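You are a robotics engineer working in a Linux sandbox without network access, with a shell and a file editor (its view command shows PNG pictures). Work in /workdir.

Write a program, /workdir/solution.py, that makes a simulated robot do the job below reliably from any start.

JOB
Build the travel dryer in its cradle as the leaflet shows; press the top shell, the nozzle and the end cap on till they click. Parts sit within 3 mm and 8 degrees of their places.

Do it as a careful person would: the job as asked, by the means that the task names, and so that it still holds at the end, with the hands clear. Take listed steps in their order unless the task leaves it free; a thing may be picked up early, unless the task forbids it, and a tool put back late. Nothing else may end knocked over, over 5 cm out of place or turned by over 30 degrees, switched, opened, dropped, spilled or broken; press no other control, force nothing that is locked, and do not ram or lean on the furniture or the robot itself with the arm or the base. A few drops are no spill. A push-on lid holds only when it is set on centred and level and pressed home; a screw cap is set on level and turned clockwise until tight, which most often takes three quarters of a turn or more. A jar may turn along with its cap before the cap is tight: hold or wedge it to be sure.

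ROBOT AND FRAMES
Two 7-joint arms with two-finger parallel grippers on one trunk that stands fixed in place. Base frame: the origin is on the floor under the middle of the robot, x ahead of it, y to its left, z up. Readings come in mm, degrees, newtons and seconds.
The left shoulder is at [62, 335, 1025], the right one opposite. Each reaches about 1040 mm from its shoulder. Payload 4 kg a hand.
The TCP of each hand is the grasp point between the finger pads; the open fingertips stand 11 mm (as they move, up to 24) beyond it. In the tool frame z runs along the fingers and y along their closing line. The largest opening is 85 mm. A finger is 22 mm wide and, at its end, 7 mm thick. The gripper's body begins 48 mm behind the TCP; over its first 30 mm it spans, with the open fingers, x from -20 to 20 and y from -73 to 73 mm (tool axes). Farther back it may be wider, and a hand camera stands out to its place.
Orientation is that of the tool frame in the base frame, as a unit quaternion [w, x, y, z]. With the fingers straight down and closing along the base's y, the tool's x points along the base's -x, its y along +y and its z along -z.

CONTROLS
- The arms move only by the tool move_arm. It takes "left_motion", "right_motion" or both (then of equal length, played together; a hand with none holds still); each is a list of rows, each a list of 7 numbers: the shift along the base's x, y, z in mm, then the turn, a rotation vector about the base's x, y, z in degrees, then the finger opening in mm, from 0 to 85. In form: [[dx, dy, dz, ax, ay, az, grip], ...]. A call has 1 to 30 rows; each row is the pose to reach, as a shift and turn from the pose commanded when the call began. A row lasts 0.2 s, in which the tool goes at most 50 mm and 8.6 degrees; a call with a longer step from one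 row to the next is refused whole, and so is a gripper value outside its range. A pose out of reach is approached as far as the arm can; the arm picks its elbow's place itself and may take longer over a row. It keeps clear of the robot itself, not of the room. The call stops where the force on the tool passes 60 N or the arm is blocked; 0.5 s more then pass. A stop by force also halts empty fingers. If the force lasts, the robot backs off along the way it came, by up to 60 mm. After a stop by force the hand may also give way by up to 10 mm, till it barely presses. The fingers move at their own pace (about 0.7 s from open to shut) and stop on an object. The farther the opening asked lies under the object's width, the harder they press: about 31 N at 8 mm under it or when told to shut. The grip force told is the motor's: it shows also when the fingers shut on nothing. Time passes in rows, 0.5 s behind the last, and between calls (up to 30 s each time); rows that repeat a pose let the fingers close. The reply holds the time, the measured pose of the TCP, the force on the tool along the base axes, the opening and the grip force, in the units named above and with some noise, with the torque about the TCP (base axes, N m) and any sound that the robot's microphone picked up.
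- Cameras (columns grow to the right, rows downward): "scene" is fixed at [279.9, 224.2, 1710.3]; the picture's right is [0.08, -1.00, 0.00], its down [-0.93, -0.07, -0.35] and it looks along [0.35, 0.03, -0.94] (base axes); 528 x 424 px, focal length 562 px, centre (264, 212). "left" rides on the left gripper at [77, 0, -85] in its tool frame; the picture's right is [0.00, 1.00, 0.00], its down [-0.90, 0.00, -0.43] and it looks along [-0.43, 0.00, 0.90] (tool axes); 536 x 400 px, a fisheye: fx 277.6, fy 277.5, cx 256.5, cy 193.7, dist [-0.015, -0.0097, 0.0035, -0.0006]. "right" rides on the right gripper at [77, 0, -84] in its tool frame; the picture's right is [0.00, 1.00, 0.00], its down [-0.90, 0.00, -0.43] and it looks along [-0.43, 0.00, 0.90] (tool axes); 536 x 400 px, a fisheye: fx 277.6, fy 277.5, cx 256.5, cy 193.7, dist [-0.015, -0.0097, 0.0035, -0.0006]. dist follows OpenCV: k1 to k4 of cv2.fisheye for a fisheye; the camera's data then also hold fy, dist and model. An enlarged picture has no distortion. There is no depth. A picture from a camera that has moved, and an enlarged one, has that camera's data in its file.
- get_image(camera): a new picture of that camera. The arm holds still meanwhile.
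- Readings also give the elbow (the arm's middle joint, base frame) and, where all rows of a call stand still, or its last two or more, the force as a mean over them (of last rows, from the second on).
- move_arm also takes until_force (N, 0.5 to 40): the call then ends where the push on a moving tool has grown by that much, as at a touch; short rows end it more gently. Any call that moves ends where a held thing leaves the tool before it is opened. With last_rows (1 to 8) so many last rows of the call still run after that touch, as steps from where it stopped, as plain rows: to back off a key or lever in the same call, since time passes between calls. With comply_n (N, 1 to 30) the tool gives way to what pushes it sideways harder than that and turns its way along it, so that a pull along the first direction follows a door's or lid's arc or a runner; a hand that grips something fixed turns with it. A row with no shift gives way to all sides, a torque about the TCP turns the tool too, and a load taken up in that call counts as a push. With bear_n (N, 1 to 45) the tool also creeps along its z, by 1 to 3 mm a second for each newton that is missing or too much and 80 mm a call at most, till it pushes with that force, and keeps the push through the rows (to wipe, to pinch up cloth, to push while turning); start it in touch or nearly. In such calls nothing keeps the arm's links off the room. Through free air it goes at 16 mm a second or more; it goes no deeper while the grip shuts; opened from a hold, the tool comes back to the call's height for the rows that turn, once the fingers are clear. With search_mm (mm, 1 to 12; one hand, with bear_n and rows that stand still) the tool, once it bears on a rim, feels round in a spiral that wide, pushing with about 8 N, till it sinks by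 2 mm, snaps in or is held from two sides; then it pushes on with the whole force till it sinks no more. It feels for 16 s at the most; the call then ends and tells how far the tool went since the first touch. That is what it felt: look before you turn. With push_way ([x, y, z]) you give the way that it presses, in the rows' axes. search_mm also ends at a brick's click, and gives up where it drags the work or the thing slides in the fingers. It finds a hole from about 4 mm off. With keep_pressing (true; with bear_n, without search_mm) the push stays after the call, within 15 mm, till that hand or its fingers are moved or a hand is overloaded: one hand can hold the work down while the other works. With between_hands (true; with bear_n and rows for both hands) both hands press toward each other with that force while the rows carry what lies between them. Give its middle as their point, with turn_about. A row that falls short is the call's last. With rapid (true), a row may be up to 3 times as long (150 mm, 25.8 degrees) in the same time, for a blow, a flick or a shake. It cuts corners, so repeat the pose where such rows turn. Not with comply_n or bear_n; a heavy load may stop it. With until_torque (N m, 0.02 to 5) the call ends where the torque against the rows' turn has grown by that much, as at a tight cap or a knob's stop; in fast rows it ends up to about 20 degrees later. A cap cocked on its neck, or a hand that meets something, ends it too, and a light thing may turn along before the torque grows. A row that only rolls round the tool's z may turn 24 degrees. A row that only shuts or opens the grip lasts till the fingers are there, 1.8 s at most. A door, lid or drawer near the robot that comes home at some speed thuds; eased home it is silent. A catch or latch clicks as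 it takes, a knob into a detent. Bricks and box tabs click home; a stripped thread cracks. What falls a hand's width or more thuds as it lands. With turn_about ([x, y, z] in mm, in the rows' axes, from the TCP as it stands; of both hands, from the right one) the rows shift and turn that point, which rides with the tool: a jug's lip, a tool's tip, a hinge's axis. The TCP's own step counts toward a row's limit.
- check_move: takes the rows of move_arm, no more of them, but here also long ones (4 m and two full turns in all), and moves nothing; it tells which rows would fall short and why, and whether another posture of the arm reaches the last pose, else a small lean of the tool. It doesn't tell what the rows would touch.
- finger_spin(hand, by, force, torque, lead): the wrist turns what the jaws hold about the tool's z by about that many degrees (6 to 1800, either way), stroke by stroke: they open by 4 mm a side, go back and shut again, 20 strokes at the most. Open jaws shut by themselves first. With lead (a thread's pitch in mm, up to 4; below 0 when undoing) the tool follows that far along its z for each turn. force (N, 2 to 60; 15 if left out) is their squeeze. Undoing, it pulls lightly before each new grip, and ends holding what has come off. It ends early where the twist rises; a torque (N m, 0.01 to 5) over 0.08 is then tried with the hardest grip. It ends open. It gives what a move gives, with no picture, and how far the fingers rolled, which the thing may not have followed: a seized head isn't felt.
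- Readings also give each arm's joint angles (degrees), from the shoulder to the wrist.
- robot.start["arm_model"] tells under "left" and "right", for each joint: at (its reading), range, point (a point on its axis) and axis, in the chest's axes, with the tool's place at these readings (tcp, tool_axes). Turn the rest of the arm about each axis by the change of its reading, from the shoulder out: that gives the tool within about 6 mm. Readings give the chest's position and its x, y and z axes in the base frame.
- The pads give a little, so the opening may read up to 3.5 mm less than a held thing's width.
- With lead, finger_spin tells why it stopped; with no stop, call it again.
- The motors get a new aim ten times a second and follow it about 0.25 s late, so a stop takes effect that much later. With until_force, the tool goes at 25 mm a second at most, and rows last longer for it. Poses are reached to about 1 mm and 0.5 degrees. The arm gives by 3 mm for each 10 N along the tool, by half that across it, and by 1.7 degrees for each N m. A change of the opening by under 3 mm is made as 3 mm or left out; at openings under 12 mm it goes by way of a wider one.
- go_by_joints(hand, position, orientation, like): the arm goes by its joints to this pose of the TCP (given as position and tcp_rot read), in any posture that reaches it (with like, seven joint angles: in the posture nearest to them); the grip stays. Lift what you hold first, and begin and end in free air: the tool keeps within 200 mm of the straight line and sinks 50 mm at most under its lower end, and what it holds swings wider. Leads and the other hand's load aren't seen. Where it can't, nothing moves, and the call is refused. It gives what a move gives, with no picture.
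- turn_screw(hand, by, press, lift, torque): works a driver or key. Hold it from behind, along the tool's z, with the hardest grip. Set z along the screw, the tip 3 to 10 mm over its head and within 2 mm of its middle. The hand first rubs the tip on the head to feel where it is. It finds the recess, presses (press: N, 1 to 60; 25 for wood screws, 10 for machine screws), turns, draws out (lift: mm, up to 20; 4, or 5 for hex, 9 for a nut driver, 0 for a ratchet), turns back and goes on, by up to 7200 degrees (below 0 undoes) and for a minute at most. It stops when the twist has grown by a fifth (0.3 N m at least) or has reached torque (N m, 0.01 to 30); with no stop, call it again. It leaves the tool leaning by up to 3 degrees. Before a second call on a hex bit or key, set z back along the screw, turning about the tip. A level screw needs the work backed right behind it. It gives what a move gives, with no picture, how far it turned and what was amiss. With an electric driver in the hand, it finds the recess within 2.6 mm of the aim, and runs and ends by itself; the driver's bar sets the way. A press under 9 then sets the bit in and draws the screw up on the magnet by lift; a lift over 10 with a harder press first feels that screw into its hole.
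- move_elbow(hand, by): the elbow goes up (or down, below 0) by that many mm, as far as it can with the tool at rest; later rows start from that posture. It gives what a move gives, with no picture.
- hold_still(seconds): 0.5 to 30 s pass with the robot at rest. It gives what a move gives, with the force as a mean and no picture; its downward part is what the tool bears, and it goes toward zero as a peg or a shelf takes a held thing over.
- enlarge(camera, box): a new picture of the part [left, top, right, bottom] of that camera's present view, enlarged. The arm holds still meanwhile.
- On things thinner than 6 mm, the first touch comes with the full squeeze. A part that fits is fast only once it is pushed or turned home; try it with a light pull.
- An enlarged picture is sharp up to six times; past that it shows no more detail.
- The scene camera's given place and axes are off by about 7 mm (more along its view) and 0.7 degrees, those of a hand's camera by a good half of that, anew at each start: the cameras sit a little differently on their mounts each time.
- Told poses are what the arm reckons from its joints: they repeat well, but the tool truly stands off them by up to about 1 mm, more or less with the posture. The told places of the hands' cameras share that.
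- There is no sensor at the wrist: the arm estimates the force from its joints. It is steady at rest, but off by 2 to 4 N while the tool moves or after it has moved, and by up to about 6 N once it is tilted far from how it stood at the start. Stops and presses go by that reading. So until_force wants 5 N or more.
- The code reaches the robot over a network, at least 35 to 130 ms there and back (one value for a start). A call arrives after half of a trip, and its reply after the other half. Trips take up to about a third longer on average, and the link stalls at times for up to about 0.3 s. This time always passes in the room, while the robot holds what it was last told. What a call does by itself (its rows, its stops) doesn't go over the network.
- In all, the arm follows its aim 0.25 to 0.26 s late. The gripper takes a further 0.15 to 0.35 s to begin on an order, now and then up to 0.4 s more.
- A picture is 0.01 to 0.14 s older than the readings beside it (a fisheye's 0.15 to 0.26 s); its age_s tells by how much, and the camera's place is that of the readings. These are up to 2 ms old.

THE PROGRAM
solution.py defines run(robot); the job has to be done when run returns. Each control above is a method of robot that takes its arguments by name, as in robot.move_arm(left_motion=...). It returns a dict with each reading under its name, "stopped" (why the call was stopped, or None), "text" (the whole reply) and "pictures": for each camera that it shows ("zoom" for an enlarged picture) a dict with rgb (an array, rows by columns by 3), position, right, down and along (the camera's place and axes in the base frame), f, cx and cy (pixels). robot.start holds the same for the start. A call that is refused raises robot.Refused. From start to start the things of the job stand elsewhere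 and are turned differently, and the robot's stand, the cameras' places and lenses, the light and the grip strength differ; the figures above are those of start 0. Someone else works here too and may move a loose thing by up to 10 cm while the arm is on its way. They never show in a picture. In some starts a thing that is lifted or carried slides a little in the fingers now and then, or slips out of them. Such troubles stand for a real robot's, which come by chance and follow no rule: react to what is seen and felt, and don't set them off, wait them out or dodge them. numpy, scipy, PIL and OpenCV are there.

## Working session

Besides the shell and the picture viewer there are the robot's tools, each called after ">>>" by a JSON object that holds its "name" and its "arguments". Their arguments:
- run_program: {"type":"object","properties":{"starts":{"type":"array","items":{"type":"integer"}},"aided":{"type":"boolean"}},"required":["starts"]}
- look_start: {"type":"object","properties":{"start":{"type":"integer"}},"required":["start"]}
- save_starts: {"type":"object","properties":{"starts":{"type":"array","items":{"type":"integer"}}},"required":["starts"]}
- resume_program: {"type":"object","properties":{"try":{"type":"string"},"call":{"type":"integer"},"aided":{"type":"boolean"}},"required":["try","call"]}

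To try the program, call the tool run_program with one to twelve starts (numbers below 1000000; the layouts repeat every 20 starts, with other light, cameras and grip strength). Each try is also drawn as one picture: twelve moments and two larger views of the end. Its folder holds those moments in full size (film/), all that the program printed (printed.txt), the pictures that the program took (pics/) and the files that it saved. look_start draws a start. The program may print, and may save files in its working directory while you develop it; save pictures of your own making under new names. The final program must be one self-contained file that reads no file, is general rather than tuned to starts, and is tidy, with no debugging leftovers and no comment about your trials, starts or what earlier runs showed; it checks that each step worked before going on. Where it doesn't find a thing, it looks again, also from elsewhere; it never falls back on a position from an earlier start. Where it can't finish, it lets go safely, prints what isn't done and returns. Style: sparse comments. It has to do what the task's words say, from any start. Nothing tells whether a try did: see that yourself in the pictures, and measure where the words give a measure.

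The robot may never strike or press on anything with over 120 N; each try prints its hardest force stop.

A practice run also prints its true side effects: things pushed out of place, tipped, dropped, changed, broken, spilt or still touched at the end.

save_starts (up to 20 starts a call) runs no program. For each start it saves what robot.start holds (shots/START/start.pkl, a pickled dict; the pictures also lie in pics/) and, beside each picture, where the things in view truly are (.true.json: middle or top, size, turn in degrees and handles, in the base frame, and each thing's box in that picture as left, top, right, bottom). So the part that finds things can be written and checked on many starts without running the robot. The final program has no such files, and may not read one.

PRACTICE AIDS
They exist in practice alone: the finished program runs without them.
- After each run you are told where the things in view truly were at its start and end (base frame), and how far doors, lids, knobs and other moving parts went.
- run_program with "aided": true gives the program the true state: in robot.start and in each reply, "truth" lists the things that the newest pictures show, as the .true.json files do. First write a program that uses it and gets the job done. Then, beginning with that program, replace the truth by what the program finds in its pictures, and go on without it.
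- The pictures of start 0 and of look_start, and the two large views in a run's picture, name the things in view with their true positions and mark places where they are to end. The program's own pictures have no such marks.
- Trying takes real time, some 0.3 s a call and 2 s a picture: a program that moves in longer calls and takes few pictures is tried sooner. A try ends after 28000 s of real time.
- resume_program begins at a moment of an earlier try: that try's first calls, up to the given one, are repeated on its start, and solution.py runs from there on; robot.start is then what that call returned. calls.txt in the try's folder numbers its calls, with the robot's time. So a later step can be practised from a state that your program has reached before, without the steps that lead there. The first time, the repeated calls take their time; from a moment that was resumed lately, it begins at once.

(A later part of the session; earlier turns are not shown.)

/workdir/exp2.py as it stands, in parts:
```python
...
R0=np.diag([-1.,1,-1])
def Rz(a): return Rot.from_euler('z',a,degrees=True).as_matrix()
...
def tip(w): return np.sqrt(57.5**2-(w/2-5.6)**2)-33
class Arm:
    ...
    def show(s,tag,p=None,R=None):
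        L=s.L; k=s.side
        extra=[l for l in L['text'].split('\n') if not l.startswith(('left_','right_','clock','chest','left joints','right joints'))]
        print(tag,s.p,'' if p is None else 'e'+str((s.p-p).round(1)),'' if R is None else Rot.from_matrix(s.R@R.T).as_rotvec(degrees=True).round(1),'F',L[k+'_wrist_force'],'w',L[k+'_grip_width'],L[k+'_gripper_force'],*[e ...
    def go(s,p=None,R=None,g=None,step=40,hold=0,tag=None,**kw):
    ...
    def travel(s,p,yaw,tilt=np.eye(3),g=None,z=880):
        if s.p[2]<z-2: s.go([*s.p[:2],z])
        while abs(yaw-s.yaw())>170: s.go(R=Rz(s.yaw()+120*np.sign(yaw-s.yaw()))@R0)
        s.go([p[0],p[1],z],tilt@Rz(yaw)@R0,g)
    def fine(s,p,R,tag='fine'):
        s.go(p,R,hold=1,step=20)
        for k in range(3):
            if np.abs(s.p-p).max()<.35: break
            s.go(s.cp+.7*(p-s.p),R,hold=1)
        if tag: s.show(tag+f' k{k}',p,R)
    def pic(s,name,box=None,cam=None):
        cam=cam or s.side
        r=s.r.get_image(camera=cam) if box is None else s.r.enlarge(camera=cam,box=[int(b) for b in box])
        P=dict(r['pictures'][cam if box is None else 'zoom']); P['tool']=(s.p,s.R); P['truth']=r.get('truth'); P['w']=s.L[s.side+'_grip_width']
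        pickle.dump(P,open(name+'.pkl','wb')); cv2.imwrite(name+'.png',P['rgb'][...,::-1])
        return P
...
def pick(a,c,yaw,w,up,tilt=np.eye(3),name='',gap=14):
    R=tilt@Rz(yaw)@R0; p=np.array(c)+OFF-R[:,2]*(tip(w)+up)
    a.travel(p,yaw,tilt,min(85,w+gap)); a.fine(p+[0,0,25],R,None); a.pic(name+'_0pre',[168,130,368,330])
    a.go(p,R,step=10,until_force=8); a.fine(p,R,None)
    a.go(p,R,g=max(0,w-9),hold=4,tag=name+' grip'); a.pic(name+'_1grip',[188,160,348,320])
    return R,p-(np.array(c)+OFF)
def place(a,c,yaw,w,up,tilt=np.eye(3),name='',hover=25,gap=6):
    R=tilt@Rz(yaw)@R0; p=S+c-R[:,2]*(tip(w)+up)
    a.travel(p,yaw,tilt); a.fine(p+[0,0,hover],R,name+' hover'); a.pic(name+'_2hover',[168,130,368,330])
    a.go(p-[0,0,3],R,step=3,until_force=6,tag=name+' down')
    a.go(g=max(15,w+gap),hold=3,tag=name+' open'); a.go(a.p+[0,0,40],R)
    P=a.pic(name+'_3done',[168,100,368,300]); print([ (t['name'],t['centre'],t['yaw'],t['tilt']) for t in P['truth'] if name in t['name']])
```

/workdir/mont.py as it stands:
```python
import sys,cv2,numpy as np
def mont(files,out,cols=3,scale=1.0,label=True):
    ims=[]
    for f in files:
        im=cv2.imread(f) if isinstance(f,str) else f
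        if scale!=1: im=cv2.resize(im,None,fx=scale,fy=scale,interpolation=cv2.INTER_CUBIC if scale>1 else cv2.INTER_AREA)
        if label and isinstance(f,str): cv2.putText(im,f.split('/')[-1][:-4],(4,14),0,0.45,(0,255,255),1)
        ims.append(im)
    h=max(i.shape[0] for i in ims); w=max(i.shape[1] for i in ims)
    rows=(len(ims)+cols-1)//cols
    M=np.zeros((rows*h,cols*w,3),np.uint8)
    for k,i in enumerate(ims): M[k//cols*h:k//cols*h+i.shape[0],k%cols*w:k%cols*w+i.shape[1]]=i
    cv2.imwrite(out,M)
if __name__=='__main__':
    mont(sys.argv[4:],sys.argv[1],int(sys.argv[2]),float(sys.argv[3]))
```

View /workdir/v/a.png

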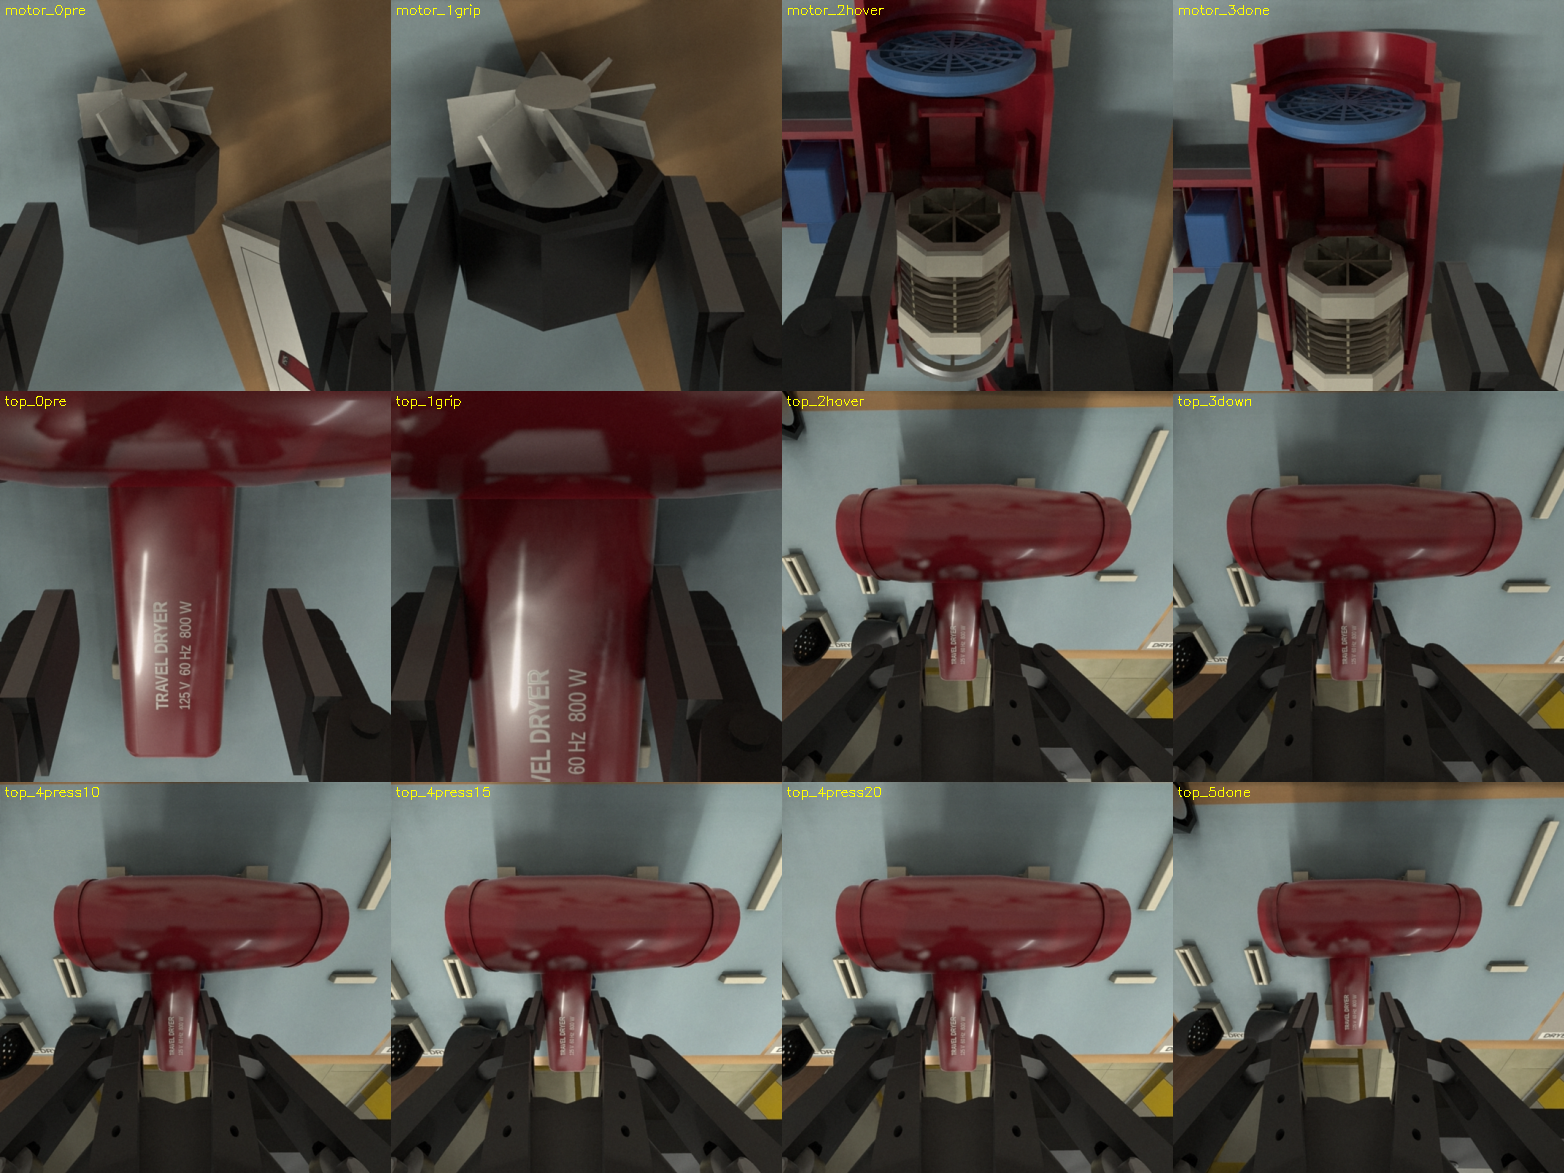

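```bash
cd /workdir; cat exp2.py > solution.py; cat >> solution.py <<'E'
def truth(a,names,cam='scene',box=None,tag='t'):
    P=a.pic(tag,box,cam); print([(t['name'],t['centre'],t['yaw'],t['tilt']) for t in P['truth'] if any(n in t['name'] for n in names)])
def run(robot):
    a=Arm(robot,'left')
    R=Rz(-180)@R0
    a.travel([743,300,880],-180,g=0)
    a.fine(S+[0,8,30+24+6],R,'above')
    for f in [6,12,20,28]:
        a.go(a.cp-[0,0,16],R,step=2,until_force=f,tag=f'press{f}'); truth(a,['shell'],'left',[68,0,468,400],f'top_press{f}')
        if 'click' in a.L['text']: break
    a.go(a.p+[0,0,30])
    for name,c,w,yaw,end,sg in [('cap',[595,511,768.5],57,-90,62.5+11,1),('nozzle',[596,425,766],52,-270,-60.5-10,-1)]:
        pick(a,c,yaw,w,-6,name=name)
        R=Rz(yaw)@R0; p=S+[0,end,tip(w)-6]
        a.travel(p+[0,sg*22,0],yaw,z=880); a.fine(p+[0,sg*18,0],R,'hover'); a.pic(name+'_2hover',[118,80,418,380])
        for f in [6,12,20,28]:
            a.go(p-[0,sg*6,0],R,step=2,until_force=f,tag=f'press{f}'); truth(a,['shell',name],'left',[118,80,418,380],f'{name}_3press{f}')
            if 'click' in a.L['text']: break
        a.go(g=w+14,hold=3,tag='open'); a.go(a.p+[0,0,50]); truth(a,['shell',name],'left',[118,80,418,380],name+'_4done')
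E
```

```text
(no output)
```

>>> {"name": "resume_program", "arguments": {"try": "008_start3", "call": 204, "aided": true}}

```text
start 3: the program ran to its end; ended at 326 s after 70 calls; force stops 0; side effects: none; picture: runs/009_start3/film.png
truly, at the start (base frame, mm): heater middle [765.0, 425.0, 760.0], turned 152.0 degrees; fan motor middle [830.0, 521.0, 760.0], turned -130.0 degrees; mouth grille middle [682.0, 420.0, 761.0], turned 0.0 degrees; intake screen middle [682.0, 500.0, 764.0], turned 0.0 degrees; cold shot button middle [623.0, 182.0, 750.0], turned -84.0 degrees; switch block middle [568.0, 179.0, 750.0], turned 60.0 degrees; capacitor middle [593.0, 11.0, 750.0], turned -13.0 degrees; cord inlet middle [561.0, 288.0, 750.0], turned 100.0 degrees; top shell middle [730.0, 98.0, 763.0], turned -90.0 degrees; slim nozzle middle [596.0, 410.0, 766.0], turned 90.0 degrees; end cap middle [595.0, 511.0, 769.0], turned 180.0 degrees; bottom shell middle [690.0, 293.0, 771.0], turned -90.0 degrees; filter cap middle [728.0, -188.0, 884.0], turned -25.0 degrees; lint basket middle [728.0, -188.0, 883.0], turned -90.0 degrees
truly, at the end (base frame, mm): heater middle [743.0, 272.0, 786.0], turned 92.0 degrees; fan motor middle [625.0, 232.0, 760.0], turned 118.0 degrees; mouth grille middle [743.0, 240.0, 786.0], turned 122.0 degrees; intake screen middle [743.0, 348.0, 786.0], turned 12.0 degrees; cold shot button middle [700.0, 301.0, 785.0], turned -90.0 degrees; switch block middle [671.0, 301.0, 785.0], turned -90.0 degrees; capacitor middle [641.0, 307.0, 785.0], turned -90.0 degrees; cord inlet middle [618.0, 307.0, 785.0], turned -90.0 degrees; top shell middle [730.0, 98.0, 763.0], turned -90.0 degrees; slim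 nozzle middle [743.0, 206.0, 786.0], turned -138.0 degrees; end cap middle [745.0, 410.0, 751.0], turned 117.0 degrees; bottom shell middle [690.0, 293.0, 771.0], turned -90.0 degrees; travel dryer leaflet middle [939.0, 255.0, 873.0], turned -91.0 degrees; new fan middle [668.0, -53.0, 752.0], turned -90.0 degrees; blow-dryer body middle [750.0, -142.0, 813.0], turned -25.0 degrees; lint basket middle [728.0, -188.0, 883.0], turned -90.0 degrees
w 57.2 31.8
[('capacitor', [642.0, 307.0, 785.0], -91.0, 0), ('top shell', [730.0, 98.0, 763.0], -90.0, 0), ('end cap', [743.0, 367.0, 786.0], -177.0, 90), ('bottom shell', [690.0, 292.0, 771.0], -90.0, 0), ('filter cap', [728.0, -188.0, 884.0], -25.0, 0)]
press28 [743.7 365.5 799.1] e[0.1 5.3 0.1] [0.5 0.  0.3] F [2.0, 17.4, 0.9] w 57.2 31.6
[('capacitor', [642.0, 307.0, 785.0], -91.0, 0), ('top shell', [730.0, 98.0, 763.0], -90.0, 0), ('end cap', [743.0, 366.0, 786.0], -171.0, 90), ('bottom shell', [690.0, 292.0, 771.0], -90.0, 0), ('filter cap', [728.0, -188.0, 884.0], -25.0, 0)]
open [744.  366.3 799.1] e[0.3 0.8 0. ] [ 0.2  0.  -0. ] F [1.8, -0.9, 0.0] w 71.2 0.0
[('capacitor', [642.0, 307.0, 785.0], -90.0, 0), ('top shell', [730.0, 98.0, 763.0], -90.0, 0), ('end cap', [745.0, 410.0, 751.0], 117.0, 180), ('bottom shell', [690.0, 293.0, 771.0], -90.0, 0), ('filter cap', [728.0, -188.0, 884.0], -25.0, 0)]
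nozzle grip [596.8 424.8 781.1] e[0.2 0.1 1. ] [ 0.3  0.  -0.2] F [0.9, 0.5, 1.1] w 52.5 31.8
hover k2 [744.  204.  800.8] e[ 0.4 -0.2  0.7] [ 0.3  0.  -0.2] F [0.5, -0.6, 1.6] w 52.5 31.7
press6 [743.7 213.7 801.1] e[  0.1 -14.5   1. ] [-0.1 -0.1 -0.3] F [0.8, -3.1, -0.5] w 52.5 32.3 stopped in row 9 (left hand): the force on the tool changed by as much as was asked; the commanded pose now lies on the row's line, as far along as th
[('top shell', [730.0, 98.0, 763.0], -90.0, 0), ('slim nozzle', [743.0, 199.0, 786.0], 152.0, 90), ('bottom shell', [690.0, 294.0, 771.0], -90.0, 0)]
press12 [744.9 220.1 801.9] e[ 1.3 -8.1  1.8] [-0.6 -0.4 -0.2] F [7.2, -11.2, 0.7] w 52.5 31.7
[('top shell', [730.0, 98.0, 763.0], -90.0, 0), ('slim nozzle', [744.0, 205.0, 787.0], -79.0, 90), ('bottom shell', [690.0, 294.0, 772.0], -89.0, 1)]
press20 [745.  224.5 801.1] e[ 1.4 -3.7  1. ] [-0.2 -0.1  0.4] F [9.7, -15.1, 0.8] w 52.5 32.5
[('top shell', [730.0, 98.0, 763.0], -90.0, 0), ('slim nozzle', [744.0, 209.0, 786.0], -165.0, 90), ('bottom shell', [689.0, 295.0, 773.0], -88.0, 3)]
press28 [744.6 224.5 801.1] e[ 1.  -3.7  1. ] [-0.3 -0.2  0.3] F [11.8, -18.7, 0.7] w 52.5 31.6 heard: snap
[('top shell', [730.0, 98.0, 763.0], -90.0, 0), ('slim nozzle', [744.0, 210.0, 786.0], -139.0, 90), ('bottom shell', [689.0, 295.0, 773.0], -88.0, 3)]
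open [744.4 223.8 801. ] e[ 0.8 -4.4  0.9] [-0.4  0.1  0.3] F [-0.4, 1.1, 0.0] w 66.3 0.0
[('top shell', [730.0, 98.0, 763.0], -90.0, 0), ('slim nozzle', [743.0, 206.0, 786.0], -138.0, 88), ('bottom shell', [690.0, 293.0, 771.0], -90.0, 0)]
```

```bash
cd /workdir; D=$(ls -d runs/* | tail -1); echo $D; cut -c1-260 $D/printed.txt | head -12;  tail -1 $D/calls.txt; python3 mont.py v/a.png 4 0.6 $D/cap_[0124]*.png $D/nozzle_[0124]*.png
```

```text
runs/009_start3
above k2 [744.2 300.6 845.8] e[ 0.6 -0.1  0.5] [-0.   0.1 -0.2] F [1.3, -0.4, 1.0] w 0.0 31.6
press6 [743.9 300.6 829.2] e[ 0.7 -0.7 -0.1] [-0.   0.1 -0.2] F [1.0, 0.2, 2.2] w 0.0 31.2
[('top shell', [730.0, 98.0, 763.0], -90.0, 0), ('bottom shell', [690.0, 293.0, 771.0], -90.0, 0)]
press12 [744.  300.7 823.9] e[ 0.8 -0.6 10.6] [-0.2 -0.5 -0.2] F [0.3, 0.8, 3.1] w 0.0 31.7 stopped in row 8 (left hand): the force on the tool changed by as much as was asked; the commanded pose now lies on the row's line, as far along as th
[('top shell', [730.0, 98.0, 763.0], -90.0, 0), ('bottom shell', [690.0, 293.0, 771.0], -90.0, 0)]
press20 [744.4 301.1 823.8] e[ 0.4  0.4 15.9] [ 0.1  0.  -0.1] F [-0.1, -0.2, 2.5] w 0.0 32.0 stopped in row 8 (left hand): the force on the tool changed by as much as was asked; the commanded pose now lies on the row's line, as far along as th
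[('top shell', [730.0, 98.0, 763.0], -90.0, 0), ('bottom shell', [690.0, 293.0, 771.0], -90.0, 0)]
press28 [744.8 301.2 823.4] e[ 0.4  0.1 15.6] [-0.1 -0.2  0.2] F [-6.4, 1.0, 21.2] w 0.0 31.2
[('top shell', [730.0, 98.0, 763.0], -90.0, 0), ('bottom shell', [690.0, 293.0, 771.0], -90.0, 0)]
cap grip [595.7 510.5 781.7] e[ 0.1 -0.2  0.2] [ 0.2 -0.1 -0.3] F [2.6, -2.0, 1.2] w 57.2 32.5
hover k0 [743.5 384.3 799. ] e[-0.1  0.1 -0. ] [ 0.2  0.  -0.2] F [2.0, -1.5, -1.4] w 57.2 32.2
press6 [744.  366.2 799.5] e[0.4 6.  0.5] [ 0.1  0.1 -0.2] F [0.9, 0.5, 1.2] w 57.2 32.2 stopped in row 12 (left hand): the force on the tool changed by as much as was asked; the commanded pose now lies on the row's line, as far along as t
274 325.8 s enlarge
```

View /workdir/v/a.png

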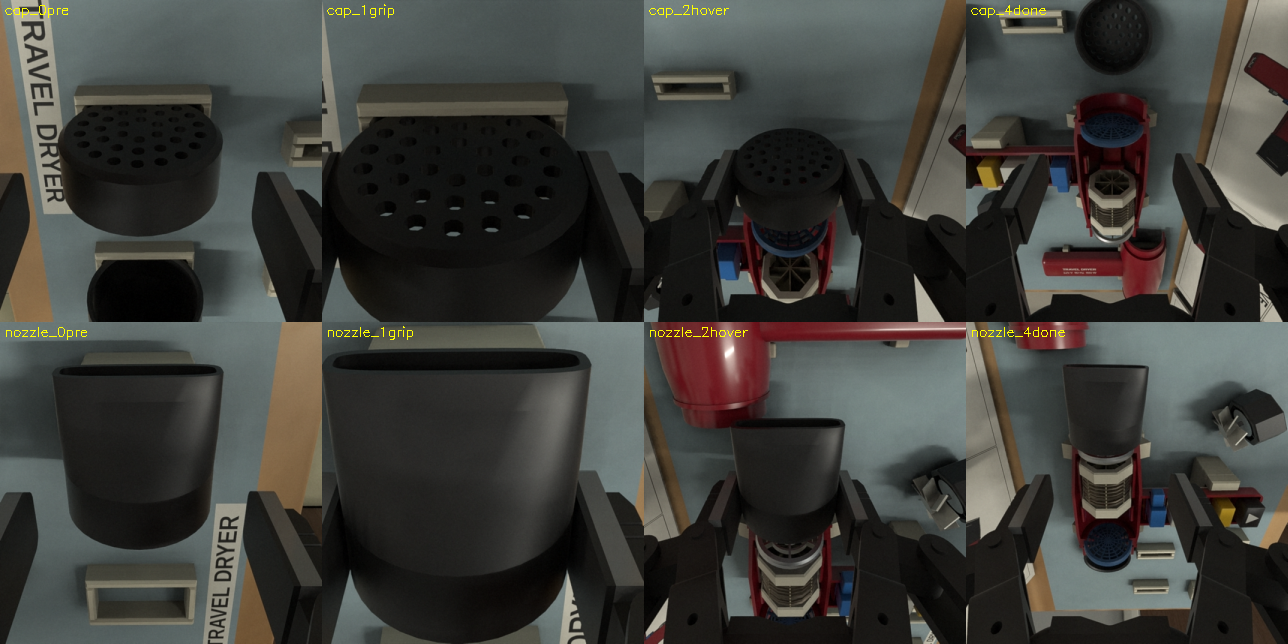

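```bash
cd /workdir; cat exp2.py > solution.py; cat >> solution.py <<'E'
def truth(a,names,cam='left',box=[68,0,468,400],tag='t'):
    P=a.pic(tag,box,cam); print('    ',[(t['name'],t['centre'],t['yaw'],t['tilt']) for t in P['truth'] if any(n in t['name'] for n in names)])
def run(robot):
    a=Arm(robot,'left')
    ax=np.array([np.cos(np.radians(73)),np.sin(np.radians(73)),0])
    t=Rot.from_rotvec(-20*ax,degrees=True).as_matrix()
    a.travel([720,480,880],-197)
    a.travel([720,480,880],-17)
    pick(a,np.array([830,521,760]),-17,38,-3,t,name='motor',gap=18)
    a.go(a.cp+[-30,0,50],tag='lift')
    p=np.array([620,180,759.3])-(Rz(-163)@t@Rz(-17)@R0)[:,2]*(tip(38)-3)
    R=Rz(-163)@t@Rz(-17)@R0
    a.go([650,300,870],Rz(-80)@t@Rz(-17)@R0); a.go(p+[0,0,40],R); a.go(p,R,step=10,until_force=6,tag='stage'); a.go(g=55,hold=3); a.go(a.cp+[0,0,40])
    truth(a,['motor'])
    pick(a,np.array([620,188,760]),-90,40,1,name='motor2')
    place(a,[0,-0+18,0],-270,40,1,name='motor')
    c=np.array([783,98,748])+[-52,14,0]
    pick(a,c,-180,36,1,name='top')
    R=Rz(-180)@R0; p=S+[-52,14,tip(36)+1]
    a.travel(p,-180,z=860); a.fine(p+[0,0,28],R,'hover'); 
    a.go(p-[0,0,3],R,step=3,until_force=6,tag='down'); truth(a,['shell'])
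    a.go(g=50,hold=3,tag='open'); a.go(a.p+[0,0,40],g=0); truth(a,['shell'])
    print('CALLS')
    a.go(S+[0,8,30+24+20],R); a.fine(S+[0,8,30+24+6],R,'above')
    for f in [8,14,20,26,32]:
        a.L=robot.move_arm(left_motion=[[0,0,0,0,0,0,0]]*8,bear_n=f); a.cp=a.p; a.show(f'bear{f}'); truth(a,['shell'])
        if 'heard' in a.L['text']: break
    a.go(a.p+[0,0,30])
    for name,c,w,yaw,end,sg in [('cap',[595,511,768.5],57,-90,62.5+11,1),('nozzle',[596,425,766],52,-270,-60.5-10,-1)]:
        pick(a,c,yaw,w,-6,name=name)
        R=Rz(yaw)@R0; p=S+[0,end,tip(w)-6]
        a.travel(p+[0,sg*22,0],yaw,z=880); a.fine(p+[0,sg*18,0],R,'hover')
        a.go(p-[0,sg*6,0],R,step=2,until_force=6,tag='touch'); truth(a,['shell',name])
        for f in [8,14,20,26,32]:
            a.L=robot.move_arm(left_motion=[[0,0,0,0,0,0,0]]*8,bear_n=f,push_way=[0,-sg,0]); a.cp=a.p; a.show(f'bear{f}'); truth(a,['shell',name])
            if 'heard' in a.L['text']: break
        a.go(g=w+14,hold=3,tag='open'); a.go(a.p+[0,0,50]); truth(a,['shell',name],tag=name+'_done')
E
```

```text
(no output)
```

>>> {"name": "resume_program", "arguments": {"try": "006_start3", "call": 150, "aided": true}}

```text
start 3: the program ran to its end; ended at 368 s after 147 calls; force stops 0; side effects: none; picture: runs/010_start3/film.png
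truly, at the start (base frame, mm): heater middle [765.0, 425.0, 760.0], turned 152.0 degrees; fan motor middle [830.0, 521.0, 760.0], turned -130.0 degrees; mouth grille middle [682.0, 420.0, 761.0], turned 0.0 degrees; intake screen middle [682.0, 500.0, 764.0], turned 0.0 degrees; cold shot button middle [623.0, 182.0, 750.0], turned -84.0 degrees; switch block middle [568.0, 179.0, 750.0], turned 60.0 degrees; capacitor middle [593.0, 11.0, 750.0], turned -13.0 degrees; cord inlet middle [561.0, 288.0, 750.0], turned 100.0 degrees; top shell middle [730.0, 98.0, 763.0], turned -90.0 degrees; slim nozzle middle [596.0, 410.0, 766.0], turned 90.0 degrees; end cap middle [595.0, 511.0, 769.0], turned 180.0 degrees; bottom shell middle [690.0, 293.0, 771.0], turned -90.0 degrees; filter cap middle [728.0, -188.0, 884.0], turned -25.0 degrees; lint basket middle [728.0, -188.0, 883.0], turned -90.0 degrees
truly, at the end (base frame, mm): heater middle [743.0, 272.0, 786.0], turned 84.0 degrees; fan motor middle [720.0, 396.0, 759.0], turned 52.0 degrees; mouth grille middle [743.0, 241.0, 785.0], turned 31.0 degrees; intake screen middle [743.0, 348.0, 786.0], turned 1.0 degrees; cold shot button middle [700.0, 301.0, 785.0], turned -90.0 degrees; switch block middle [671.0, 301.0, 785.0], turned -90.0 degrees; capacitor middle [642.0, 307.0, 785.0], turned -90.0 degrees; cord inlet middle [618.0, 308.0, 785.0], turned -90.0 degrees; top shell middle [689.0, 298.0, 801.0], turned -89.0 degrees; slim nozzle middle [743.0, 208.0, 786.0], turned -175.0 degrees; end cap middle [815.0, 423.0, 751.0], turned -51.0 degrees; bottom shell middle [690.0, 293.0, 771.0], turned -90.0 degrees; travel dryer leaflet middle [939.0, 255.0, 873.0], turned -91.0 degrees; new fan middle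 [668.0, -53.0, 752.0], turned -90.0 degrees; blow-dryer body middle [750.0, -142.0, 813.0], turned -25.0 degrees; filter cap middle [728.0, -188.0, 884.0], turned -25.0 degrees
, 307.0, 785.0], -90.0, 0), ('top shell', [690.0, 290.0, 801.0], -91.0, 0), ('end cap', [744.0, 365.0, 805.0], -68.0, 56), ('bottom shell', [690.0, 292.0, 771.0], -90.0, 0), ('filter cap', [728.0, -188.0, 884.0], -25.0, 0)]
open [744.4 365.4 802.9] e[-0.2 -0.3  0.1] [ 2.  -0.3  1.6] F [1.4, -0.4, -0.7] w 70.7 0.1
     [('capacitor', [642.0, 307.0, 785.0], -90.0, 0), ('top shell', [690.0, 290.0, 801.0], -92.0, 0), ('end cap', [749.0, 367.0, 797.0], -55.0, 60), ('bottom shell', [690.0, 293.0, 771.0], -90.0, 0), ('filter cap', [728.0, -188.0, 884.0], -25.0, 0)]
nozzle grip [597.2 424.7 780.3] e[0.6 0.  0.2] [-0.   0.2 -0. ] F [1.5, -0.1, 0.7] w 52.5 32.0
hover k1 [743.3 204.3 800.3] e[-0.3  0.1  0.2] [ 0.2  0.  -0. ] F [0.8, -0.1, 2.7] w 52.5 32.1
touch [744.  213.2 800.1] e[  0.4 -15.    0. ] [ 0.  0. -0.] F [2.7, -2.3, -0.1] w 52.5 32.2 stopped in row 8 (left hand): the force on the tool changed by as much as was asked; the commanded pose now lies on the row's line, as far along as th
     [('top shell', [691.0, 292.0, 801.0], -91.0, 0), ('slim nozzle', [743.0, 198.0, 786.0], 42.0, 91), ('bottom shell', [690.0, 294.0, 771.0], -90.0, 0)]
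bear8 [744.4 214.7 801.1]   F [3.6, -7.3, -0.6] w 52.5 32.2
     [('top shell', [691.0, 292.0, 801.0], -91.0, 0), ('slim nozzle', [744.0, 200.0, 787.0], 12.0, 90), ('bottom shell', [690.0, 294.0, 771.0], -90.0, 0)]
bear14 [745.6 220.7 802.5]   F [8.0, -12.4, -2.6] w 52.5 31.7
     [('top shell', [691.0, 293.0, 802.0], -90.0, 1), ('slim nozzle', [745.0, 206.0, 788.0], -15.0, 90), ('bottom shell', [691.0, 295.0, 772.0], -88.0, 1)]
bear20 [746.8 225.5 804.1]   F [11.5, -19.2, 1.7] w 52.5 32.1
     [('top shell', [691.0, 297.0, 803.0], -89.0, 2), ('slim nozzle', [746.0, 211.0, 790.0], -31.0, 89), ('bottom shell', [691.0, 295.0, 773.0], -87.0, 2)]
bear26 [747.1 226.8 805.3]   F [11.8, -25.5, 3.1] w 52.5 32.5
     [('top shell', [690.0, 297.0, 803.0], -88.0, 2), ('slim nozzle', [747.0, 212.0, 791.0], -41.0, 89), ('bottom shell', [691.0, 296.0, 773.0], -87.0, 2)]
bear32 [746.7 236.6 805.3]   F [12.4, -24.6, 2.6] w 53.3 34.0 heard: snap
     [('top shell', [689.0, 300.0, 804.0], -86.0, 3), ('slim nozzle', [747.0, 214.0, 792.0], -40.0, 89), ('bottom shell', [691.0, 296.0, 774.0], -87.0, 3)]
open [746.2 235.1 804.5] e[-0.5 -1.5 -0.8] [-1.7 -0.6  0. ] F [1.1, -1.1, 0.7] w 66.8 0.0
     [('top shell', [689.0, 298.0, 801.0], -89.0, 0), ('slim nozzle', [743.0, 208.0, 786.0], -175.0, 90), ('bottom shell', [690.0, 293.0, 771.0], -90.0, 0)]
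```

```bash
cd /workdir; D=$(ls -d runs/* | tail -1); echo $D; sed "s/('capacitor[^)]*), //; s/, ('filter cap[^)]*)//; s/\.0//g" $D/printed.txt | cut -c1-210 | head -36;  tail -1 $D/calls.txt
```

```text
runs/010_start3
motor grip [824.4 522.4 777.9] e[ 0.3 -0.3 -0.1] [-0.3  0.  -0.1] F [1.8, -2.5, -0.7] w 38.5 32.7
lift [793.8 521.8 827.4] e[-0.3 -0.9 -0.6] [-0.1 -0.1  0.1] F [1, -0.4, 0.7] w 38.5 33
None [724.3 414.2 848. ] e[ 74.3 114.2 -22. ] [ 0.2 -0.5 41.2] F [-0.5, -0.9, 0.7] w 28.9 0.2 stopped in row 5 (left hand): the held thing left the tool; the commanded pose is now the measured one
stage [626.5 180.  778.2] e[-0.3  0.   0.2] [0.  0.  0.1] F [1.1, -1.5, 1.4] w 28.9 0
     [('fan motor', [724, 398, 759], 58, 180)]
motor2 grip [620.5 187.6 783. ] e[-0.1 -0.1  0. ] [ 0.  -0.2 -0.2] F [2.1, -1.6, 0.7] w 30.7 0
motor hover k2 [742.8 311.6 833.8] e[-0.8  0.9 -0.2] [-0.2 -0.  -0.3] F [1.7, -0.2, 1.9] w 30.7 0.1
motor down [744.  310.4 808.4] e[ 0.4 -0.3  2.4] [-0.1 -0.1 -0.2] F [1, -1, 6.4] w 30.7 0.1
motor open [743.9 310.4 808.2] e[ 0.3 -0.3  2.2] [-0.2 -0.  -0.3] F [1.5, -1.2, 2.5] w 46 0.1
[('fan motor', [724, 398, 759], 58, 180)]
top grip [731.5 111.3 771. ] e[-0.1 -0.4 -0.4] [ 0.   0.  -0.2] F [0.4, -0.2, 1.4] w 35.9 30.8
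hover k2 [691.9 306.3 837.6] e[ 0.3 -0.4  0.2] [-0.   0.1 -0.2] F [1.2, -1.6, 3] w 35.9 30.9
down [691.8 306.1 812.2] e[ 0.2 -0.6  5.8] [ 0.   0.  -0.2] F [1.5, 0.2, 1.8] w 35.9 31.3 stopped in row 11 (left hand): the force on the tool changed by as much as was asked; the commanded pose now lies on the
     [('top shell', [690, 292, 804], -90, 0), ('bottom shell', [690, 293, 771], -90, 0)]
open [691.8 306.1 812.2] e[0. 0. 0.] [0. 0. 0.] F [1.7, 0, 1.1] w 49.9 0
     [('top shell', [690, 292, 802], -90, 0), ('bottom shell', [690, 293, 771], -90, 0)]
CALLS
above k2 [743.5 300.8 844.8] e[-0.1  0.1 -0.5] [ 0.  -0.2 -0.1] F [1.1, -1.8, 1.1] w 0 31.5
bear8 [743.8 300.8 841.4]   F [1.7, -1.5, 7.8] w 0 28.6
     [('top shell', [690, 292, 802], -90, 0), ('bottom shell', [690, 293, 771], -90, 0)]
bear14 [744.1 300.9 841.2]   F [-0.4, -1.4, 14] w 0 28.6
     [('top shell', [691, 292, 802], -90, 0), ('bottom shell', [690, 293, 771], -90, 0)]
bear20 [744.2 300.9 841. ]   F [-3, 0, 20.2] w 0 28.6
     [('top shell', [691, 292, 802], -90, 0), ('bottom shell', [690, 293, 771], -90, 0)]
bear26 [743.9 301.1 839.8]   F [-6.7, 1.4, 26] w 0 28.5 heard: snap
     [('top shell', [690, 293, 801], -90, 0), ('bottom shell', [690, 293, 771], -90, 0)]
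cap grip [595.6 510.8 780.9] e[ 0.   0.1 -0.6] [-0.2 -0.1  0.3] F [0.5, -1.6, 0.8] w 57.2 31.9
hover k2 [746.8 383.2 804. ] e[ 3.2 -1.   5. ] [ 0.  -0.6  0.2] F [11.9, -5.8, 25.4] w 55.9 37.8
touch [744.9 376.3 801.4] e[ 1.3 16.1  2.4] [ 0.4  0.1 -0.2] F [1.7, -2.1, 2.9] w 55.9 36.2 stopped in row 9 (left hand): the force on the tool changed by as much as was asked; the commanded pose now lies on th
     [('top shell', [690, 292, 801], -90, 0), ('end cap', [744, 374, 803], -56, 73), ('bottom shell', [690, 292, 771], -90, 0)]
bear8 [743.9 374.6 801.4]   F [0.9, 7.7, 2.1] w 55.9 36.6
     [('top shell', [690, 292, 801], -90, 0), ('end cap', [743, 373, 803], -56, 72), ('bottom shell', [690, 292, 771], -90, 0)]
bear14 [743.7 374.4 801.4]   F [0.1, 13.5, 3.1] w 55.9 36.7
     [('top shell', [690, 292, 801], -90, 0), ('end cap', [743, 373, 803], -57, 72), ('bottom shell', [690, 292, 771], -90, 0)]
bear20 [743.9 373.  801.8]   F [1.3, 19.2, 3.7] w 55.9 36.8
     [('top shell', [690, 291, 801], -91, 0), ('end cap', [743, 371, 804], -58, 71), ('bottom shell', [690, 292, 771], -90, 0)]
297 367.6 s enlarge
```

```bash
cd /workdir; cat >> exp2.py <<'E'
def truth(a,names,cam='left',box=[68,0,468,400],tag='t'):
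    P=a.pic(tag,box,cam); print('    ',' | '.join(f"{t['name'][:6]} {[int(c) for c in t['centre']]} {t['yaw']:.0f} {t['tilt']}" for t in P['truth'] if any(n in t['name'] for n in names)))
E
sed -i 's/\*\[e\[:150\] for e in extra\]/*[e[:14]+e[28:75] if e.startswith("stopped") else e[:100] for e in extra]/' exp2.py
cat exp2.py > solution.py; cat >> solution.py <<'E'
def run(robot):
    a=Arm(robot,'left')
    c=np.array([783,98,748])+[-52,14,0]
    pick(a,c,-180,36,1,name='top')
    R=Rz(-180)@R0; p=S+[-52,14.4,tip(36)+1]
    a.travel(p,-180,z=850); a.fine(p+[0,0,28],R,'hover'); 
    a.go(p-[0,0,3],R,step=3,until_force=6,tag='down'); truth(a,['shell'])
    a.go(g=50,hold=3,tag='open'); a.go(a.p+[0,0,40],g=0); truth(a,['shell'])
    a.go(S+[0,8,30+24+20],R); a.fine(S+[0,8,30+24+6],R,'above')
    for f in [8,20,23,26,32]:
        a.L=robot.move_arm(left_motion=[[0,0,0,0,0,0,0]]*8,bear_n=f); a.cp=a.p; a.show(f'bear{f}')
        if 'heard' in a.L['text']: break
    a.go(a.p+[0,0,30]); truth(a,['shell'])
    for name,c,w,yaw,end,sg in [('end cap',[595,511,768.5],57,-90,62.5+11,1),('nozzle',[596,425,766],52,-270,-60.5-10,-1)]:
        pick(a,c,yaw,w,-6,name=name)
        R=Rz(yaw)@R0; p=S+[0,end,tip(w)-6]
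        a.travel(p+[0,sg*22,0],yaw,z=860); a.fine(p+[0,sg*18,0],R,'hover')
        a.go(p-[0,sg*6,0],R,step=2,until_force=6,tag='touch'); truth(a,['shell',name])
        for f in [8,12,16,20,24,28,32]:
            a.L=robot.move_arm(left_motion=[[0,0,0,0,0,0,0]]*6,bear_n=f,push_way=[0,-sg,0]); a.cp=a.p; a.show(f'bear{f}'); truth(a,['shell',name])
            if 'heard' in a.L['text']: break
        a.go(g=w+14,hold=3,tag='open'); a.go(a.p+[0,0,50]); truth(a,['shell',name],tag=name+'_done')
E
```

```text
(no output)
```

>>> {"name": "resume_program", "arguments": {"try": "006_start3", "call": 150, "aided": true}}

```text
start 3: the program ran to its end; ended at 304 s after 104 calls; force stops 0; side effects: none; picture: runs/011_start3/film.png
truly, at the start (base frame, mm): heater middle [765.0, 425.0, 760.0], turned 152.0 degrees; fan motor middle [830.0, 521.0, 760.0], turned -130.0 degrees; mouth grille middle [682.0, 420.0, 761.0], turned 0.0 degrees; intake screen middle [682.0, 500.0, 764.0], turned 0.0 degrees; cold shot button middle [623.0, 182.0, 750.0], turned -84.0 degrees; switch block middle [568.0, 179.0, 750.0], turned 60.0 degrees; capacitor middle [593.0, 11.0, 750.0], turned -13.0 degrees; cord inlet middle [561.0, 288.0, 750.0], turned 100.0 degrees; top shell middle [730.0, 98.0, 763.0], turned -90.0 degrees; slim nozzle middle [596.0, 410.0, 766.0], turned 90.0 degrees; end cap middle [595.0, 511.0, 769.0], turned 180.0 degrees; bottom shell middle [690.0, 293.0, 771.0], turned -90.0 degrees; filter cap middle [728.0, -188.0, 884.0], turned -25.0 degrees; lint basket middle [728.0, -188.0, 883.0], turned -90.0 degrees
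truly, at the end (base frame, mm): heater middle [743.0, 272.0, 786.0], turned 93.0 degrees; fan motor middle [830.0, 521.0, 760.0], turned -130.0 degrees; mouth grille middle [743.0, 241.0, 786.0], turned 179.0 degrees; intake screen middle [743.0, 348.0, 786.0], turned 1.0 degrees; cold shot button middle [700.0, 301.0, 785.0], turned -90.0 degrees; switch block middle [671.0, 301.0, 785.0], turned -90.0 degrees; capacitor middle [641.0, 308.0, 785.0], turned -90.0 degrees; cord inlet middle [618.0, 308.0, 785.0], turned -90.0 degrees; top shell middle [690.0, 298.0, 801.0], turned -90.0 degrees; slim nozzle middle [742.0, 206.0, 785.0], turned 135.0 degrees; end cap middle [742.0, 375.0, 784.0], turned 68.0 degrees; bottom shell middle [690.0, 293.0, 771.0], turned -90.0 degrees; travel dryer leaflet middle [939.0, 255.0, 873.0], turned -91.0 degrees; new fan middle [668.0, -53.0, 752.0], turned -90.0 degrees; blow-dryer body middle [750.0, -142.0, 813.0], turned -25.0 degrees; filter cap middle [728.0, -188.0, 884.0], turned -25.0 degrees
, 292, 801] -90 0 | end ca [743, 367, 787] -179 90 | bottom [690, 292, 771] -90 0
bear12 [744.2 366.1 799.2]   F [0.8, 12.5, 0.7] w 56.7 37.7
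     top sh [690, 292, 801] -90 0 | end ca [743, 367, 787] -178 90 | bottom [690, 292, 771] -90 0
bear16 [744.1 365.9 799.4]   F [0.5, 16.2, 0.8] w 56.7 38.1
     top sh [690, 292, 801] -90 1 | end ca [743, 366, 787] -176 89 | bottom [690, 292, 771] -90 1
bear20 [744.3 364.9 800. ]   F [2.7, 19.1, 1.7] w 56.4 37.4 heard: snap
     top sh [690, 292, 801] -90 1 | end ca [744, 365, 788] -174 89 | bottom [690, 292, 771] -90 1
open [744.5 365.1 800.1] e[0.2 0.2 0.1] [ 1.2  0.1 -0.2] F [0.7, 0.0, 1.4] w 71.5 0.1
     top sh [690, 293, 801] -90 0 | end ca [743, 366, 786] 180 90 | bottom [690, 293, 771] -90 0
nozzle grip [596.8 423.9 780. ] e[ 0.2 -0.8 -0.1] [0.2 0.2 0.2] F [2.2, 0.9, -0.4] w 52.5 38.2
hover k2 [743.  204.3 801. ] e[-0.6  0.1  0.9] [0.2 0.1 0.2] F [0.9, -0.7, 0.4] w 52.5 38.1
touch [743.9 213.  800.3] e[  0.3 -15.2   0.2] [-0.2 -0.   0.1] F [1.4, -3.3, 0.3] w 52.5 38.0 stopped in row: the force on the tool changed by as much as w
     top sh [690, 293, 801] -90 0 | slim n [743, 198, 787] 171 90 | bottom [690, 294, 771] -90 0
bear8 [744.6 214.3 801.2]   F [2.0, -7.4, 0.6] w 52.5 38.1
     top sh [690, 294, 801] -90 0 | slim n [744, 200, 788] -155 90 | bottom [690, 294, 771] -90 0
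bear12 [745.  218.6 802. ]   F [6.4, -10.4, 1.4] w 52.5 38.5
     top sh [690, 294, 802] -89 1 | slim n [744, 204, 788] -128 90 | bottom [690, 294, 772] -89 1
bear16 [746.2 222.1 803.7]   F [9.7, -13.7, 1.3] w 52.5 37.9
     top sh [690, 295, 803] -88 2 | slim n [746, 207, 790] -85 89 | bottom [691, 295, 773] -88 2
bear20 [746.8 225.7 804.4]   F [8.4, -18.7, 3.6] w 52.5 38.2
     top sh [690, 295, 803] -87 2 | slim n [746, 211, 791] -82 89 | bottom [691, 295, 773] -87 2
bear24 [747.  226.4 805.3]   F [9.3, -23.7, 3.7] w 52.5 38.0
     top sh [690, 296, 804] -87 2 | slim n [747, 211, 792] -78 88 | bottom [691, 296, 774] -87 2
bear28 [747.2 227.1 806.3]   F [11.2, -27.7, 4.3] w 52.5 38.5
     top sh [689, 296, 804] -87 3 | slim n [747, 212, 793] -78 88 | bottom [691, 296, 774] -87 3
bear32 [747.  227.5 807.5]   F [12.5, -32.5, 4.8] w 52.5 38.1
     top sh [689, 296, 805] -87 3 | slim n [747, 212, 795] -78 88 | bottom [691, 296, 775] -87 3
open [743.2 258.2 800.4] e[-3.8 30.7 -7.1] [0.3 0.  0. ] F [0.2, -1.3, 1.0] w 66.0 0.2 heard: pop, pop
     top sh [690, 298, 801] -90 0 | slim n [742, 206, 785] 135 93 | bottom [690, 293, 771] -90 0
```

```bash
cd /workdir; D=$(ls -d runs/* | tail -1); echo $D; cat $D/printed.txt | cut -c1-210 | head -24;  tail -1 $D/calls.txt
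```

```text
runs/011_start3
top grip [732.  111.3 771.3] e[ 0.4 -0.4 -0.1] [-0.2  0.1 -0.1] F [2.3, -1.8, 4.3] w 35.9 32.0
hover k2 [691.1 307.6 837.3] e[-0.5  0.5 -0.1] [-0.1  0.1 -0.1] F [0.5, -0.5, 1.5] w 35.9 31.7
down [692.7 306.8 813.9] e[ 1.1 -0.3  7.5] [-0.2 -0.5  0.1] F [-0.1, -1.5, 3.2] w 35.9 31.9 stopped in row): the force on the tool changed by as much as 
     top sh [691, 293, 805] -90 2 | bottom [690, 293, 772] -90 1
open [691.6 306.9 813.7] e[-1.1  0.1 -0.2] [ 0.1  0.6 -0. ] F [1.3, -1.3, 1.2] w 49.9 0.1
     top sh [690, 293, 802] -90 0 | bottom [690, 293, 771] -90 0
above k1 [743.3 300.7 845. ] e[-0.3  0.  -0.3] [0.5 0.3 0.1] F [0.6, -0.4, 2.3] w 0.0 30.6
bear8 [743.2 301.  841.1]   F [0.2, -0.2, 7.7] w 0.0 28.6
bear20 [743.6 300.9 840.7]   F [-4.5, 0.7, 20.5] w 0.0 28.6
bear23 [743.8 300.9 840.6]   F [-5.6, 1.5, 23.1] w 0.0 29.5
bear26 [743.1 300.8 839.9]   F [-9.1, 1.6, 26.4] w 0.0 29.3 heard: snap
     top sh [690, 293, 801] -90 0 | bottom [690, 293, 771] -90 0
end cap grip [596.4 511.  782.4] e[0.8 0.3 0.9] [-0.1 -0.2 -0.3] F [0.2, 0.3, 0.8] w 57.2 32.2
hover k2 [743.2 383.6 799.2] e[-0.4 -0.6  0.2] [ 0.1 -0.2 -0.3] F [1.4, 0.5, 1.1] w 56.7 38.5
touch [744.1 367.  798.7] e[ 0.5  6.8 -0.3] [ 0.2 -0.2 -0.2] F [0.7, 2.0, 0.5] w 56.7 37.7 stopped in row): the force on the tool changed by as much as 
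     top sh [690, 292, 801] -90 0 | end ca [743, 367, 787] 177 90 | bottom [690, 292, 771] -90 0
bear8 [744.1 366.5 799. ]   F [1.3, 8.2, 0.6] w 56.7 38.3
     top sh [690, 292, 801] -90 0 | end ca [743, 367, 787] -179 90 | bottom [690, 292, 771] -90 0
bear12 [744.2 366.1 799.2]   F [0.8, 12.5, 0.7] w 56.7 37.7
     top sh [690, 292, 801] -90 0 | end ca [743, 367, 787] -178 90 | bottom [690, 292, 771] -90 0
bear16 [744.1 365.9 799.4]   F [0.5, 16.2, 0.8] w 56.7 38.1
     top sh [690, 292, 801] -90 1 | end ca [743, 366, 787] -176 89 | bottom [690, 292, 771] -90 1
bear20 [744.3 364.9 800. ]   F [2.7, 19.1, 1.7] w 56.4 37.4 heard: snap
     top sh [690, 292, 801] -90 1 | end ca [744, 365, 788] -174 89 | bottom [690, 292, 771] -90 1
254 304.0 s enlarge
```

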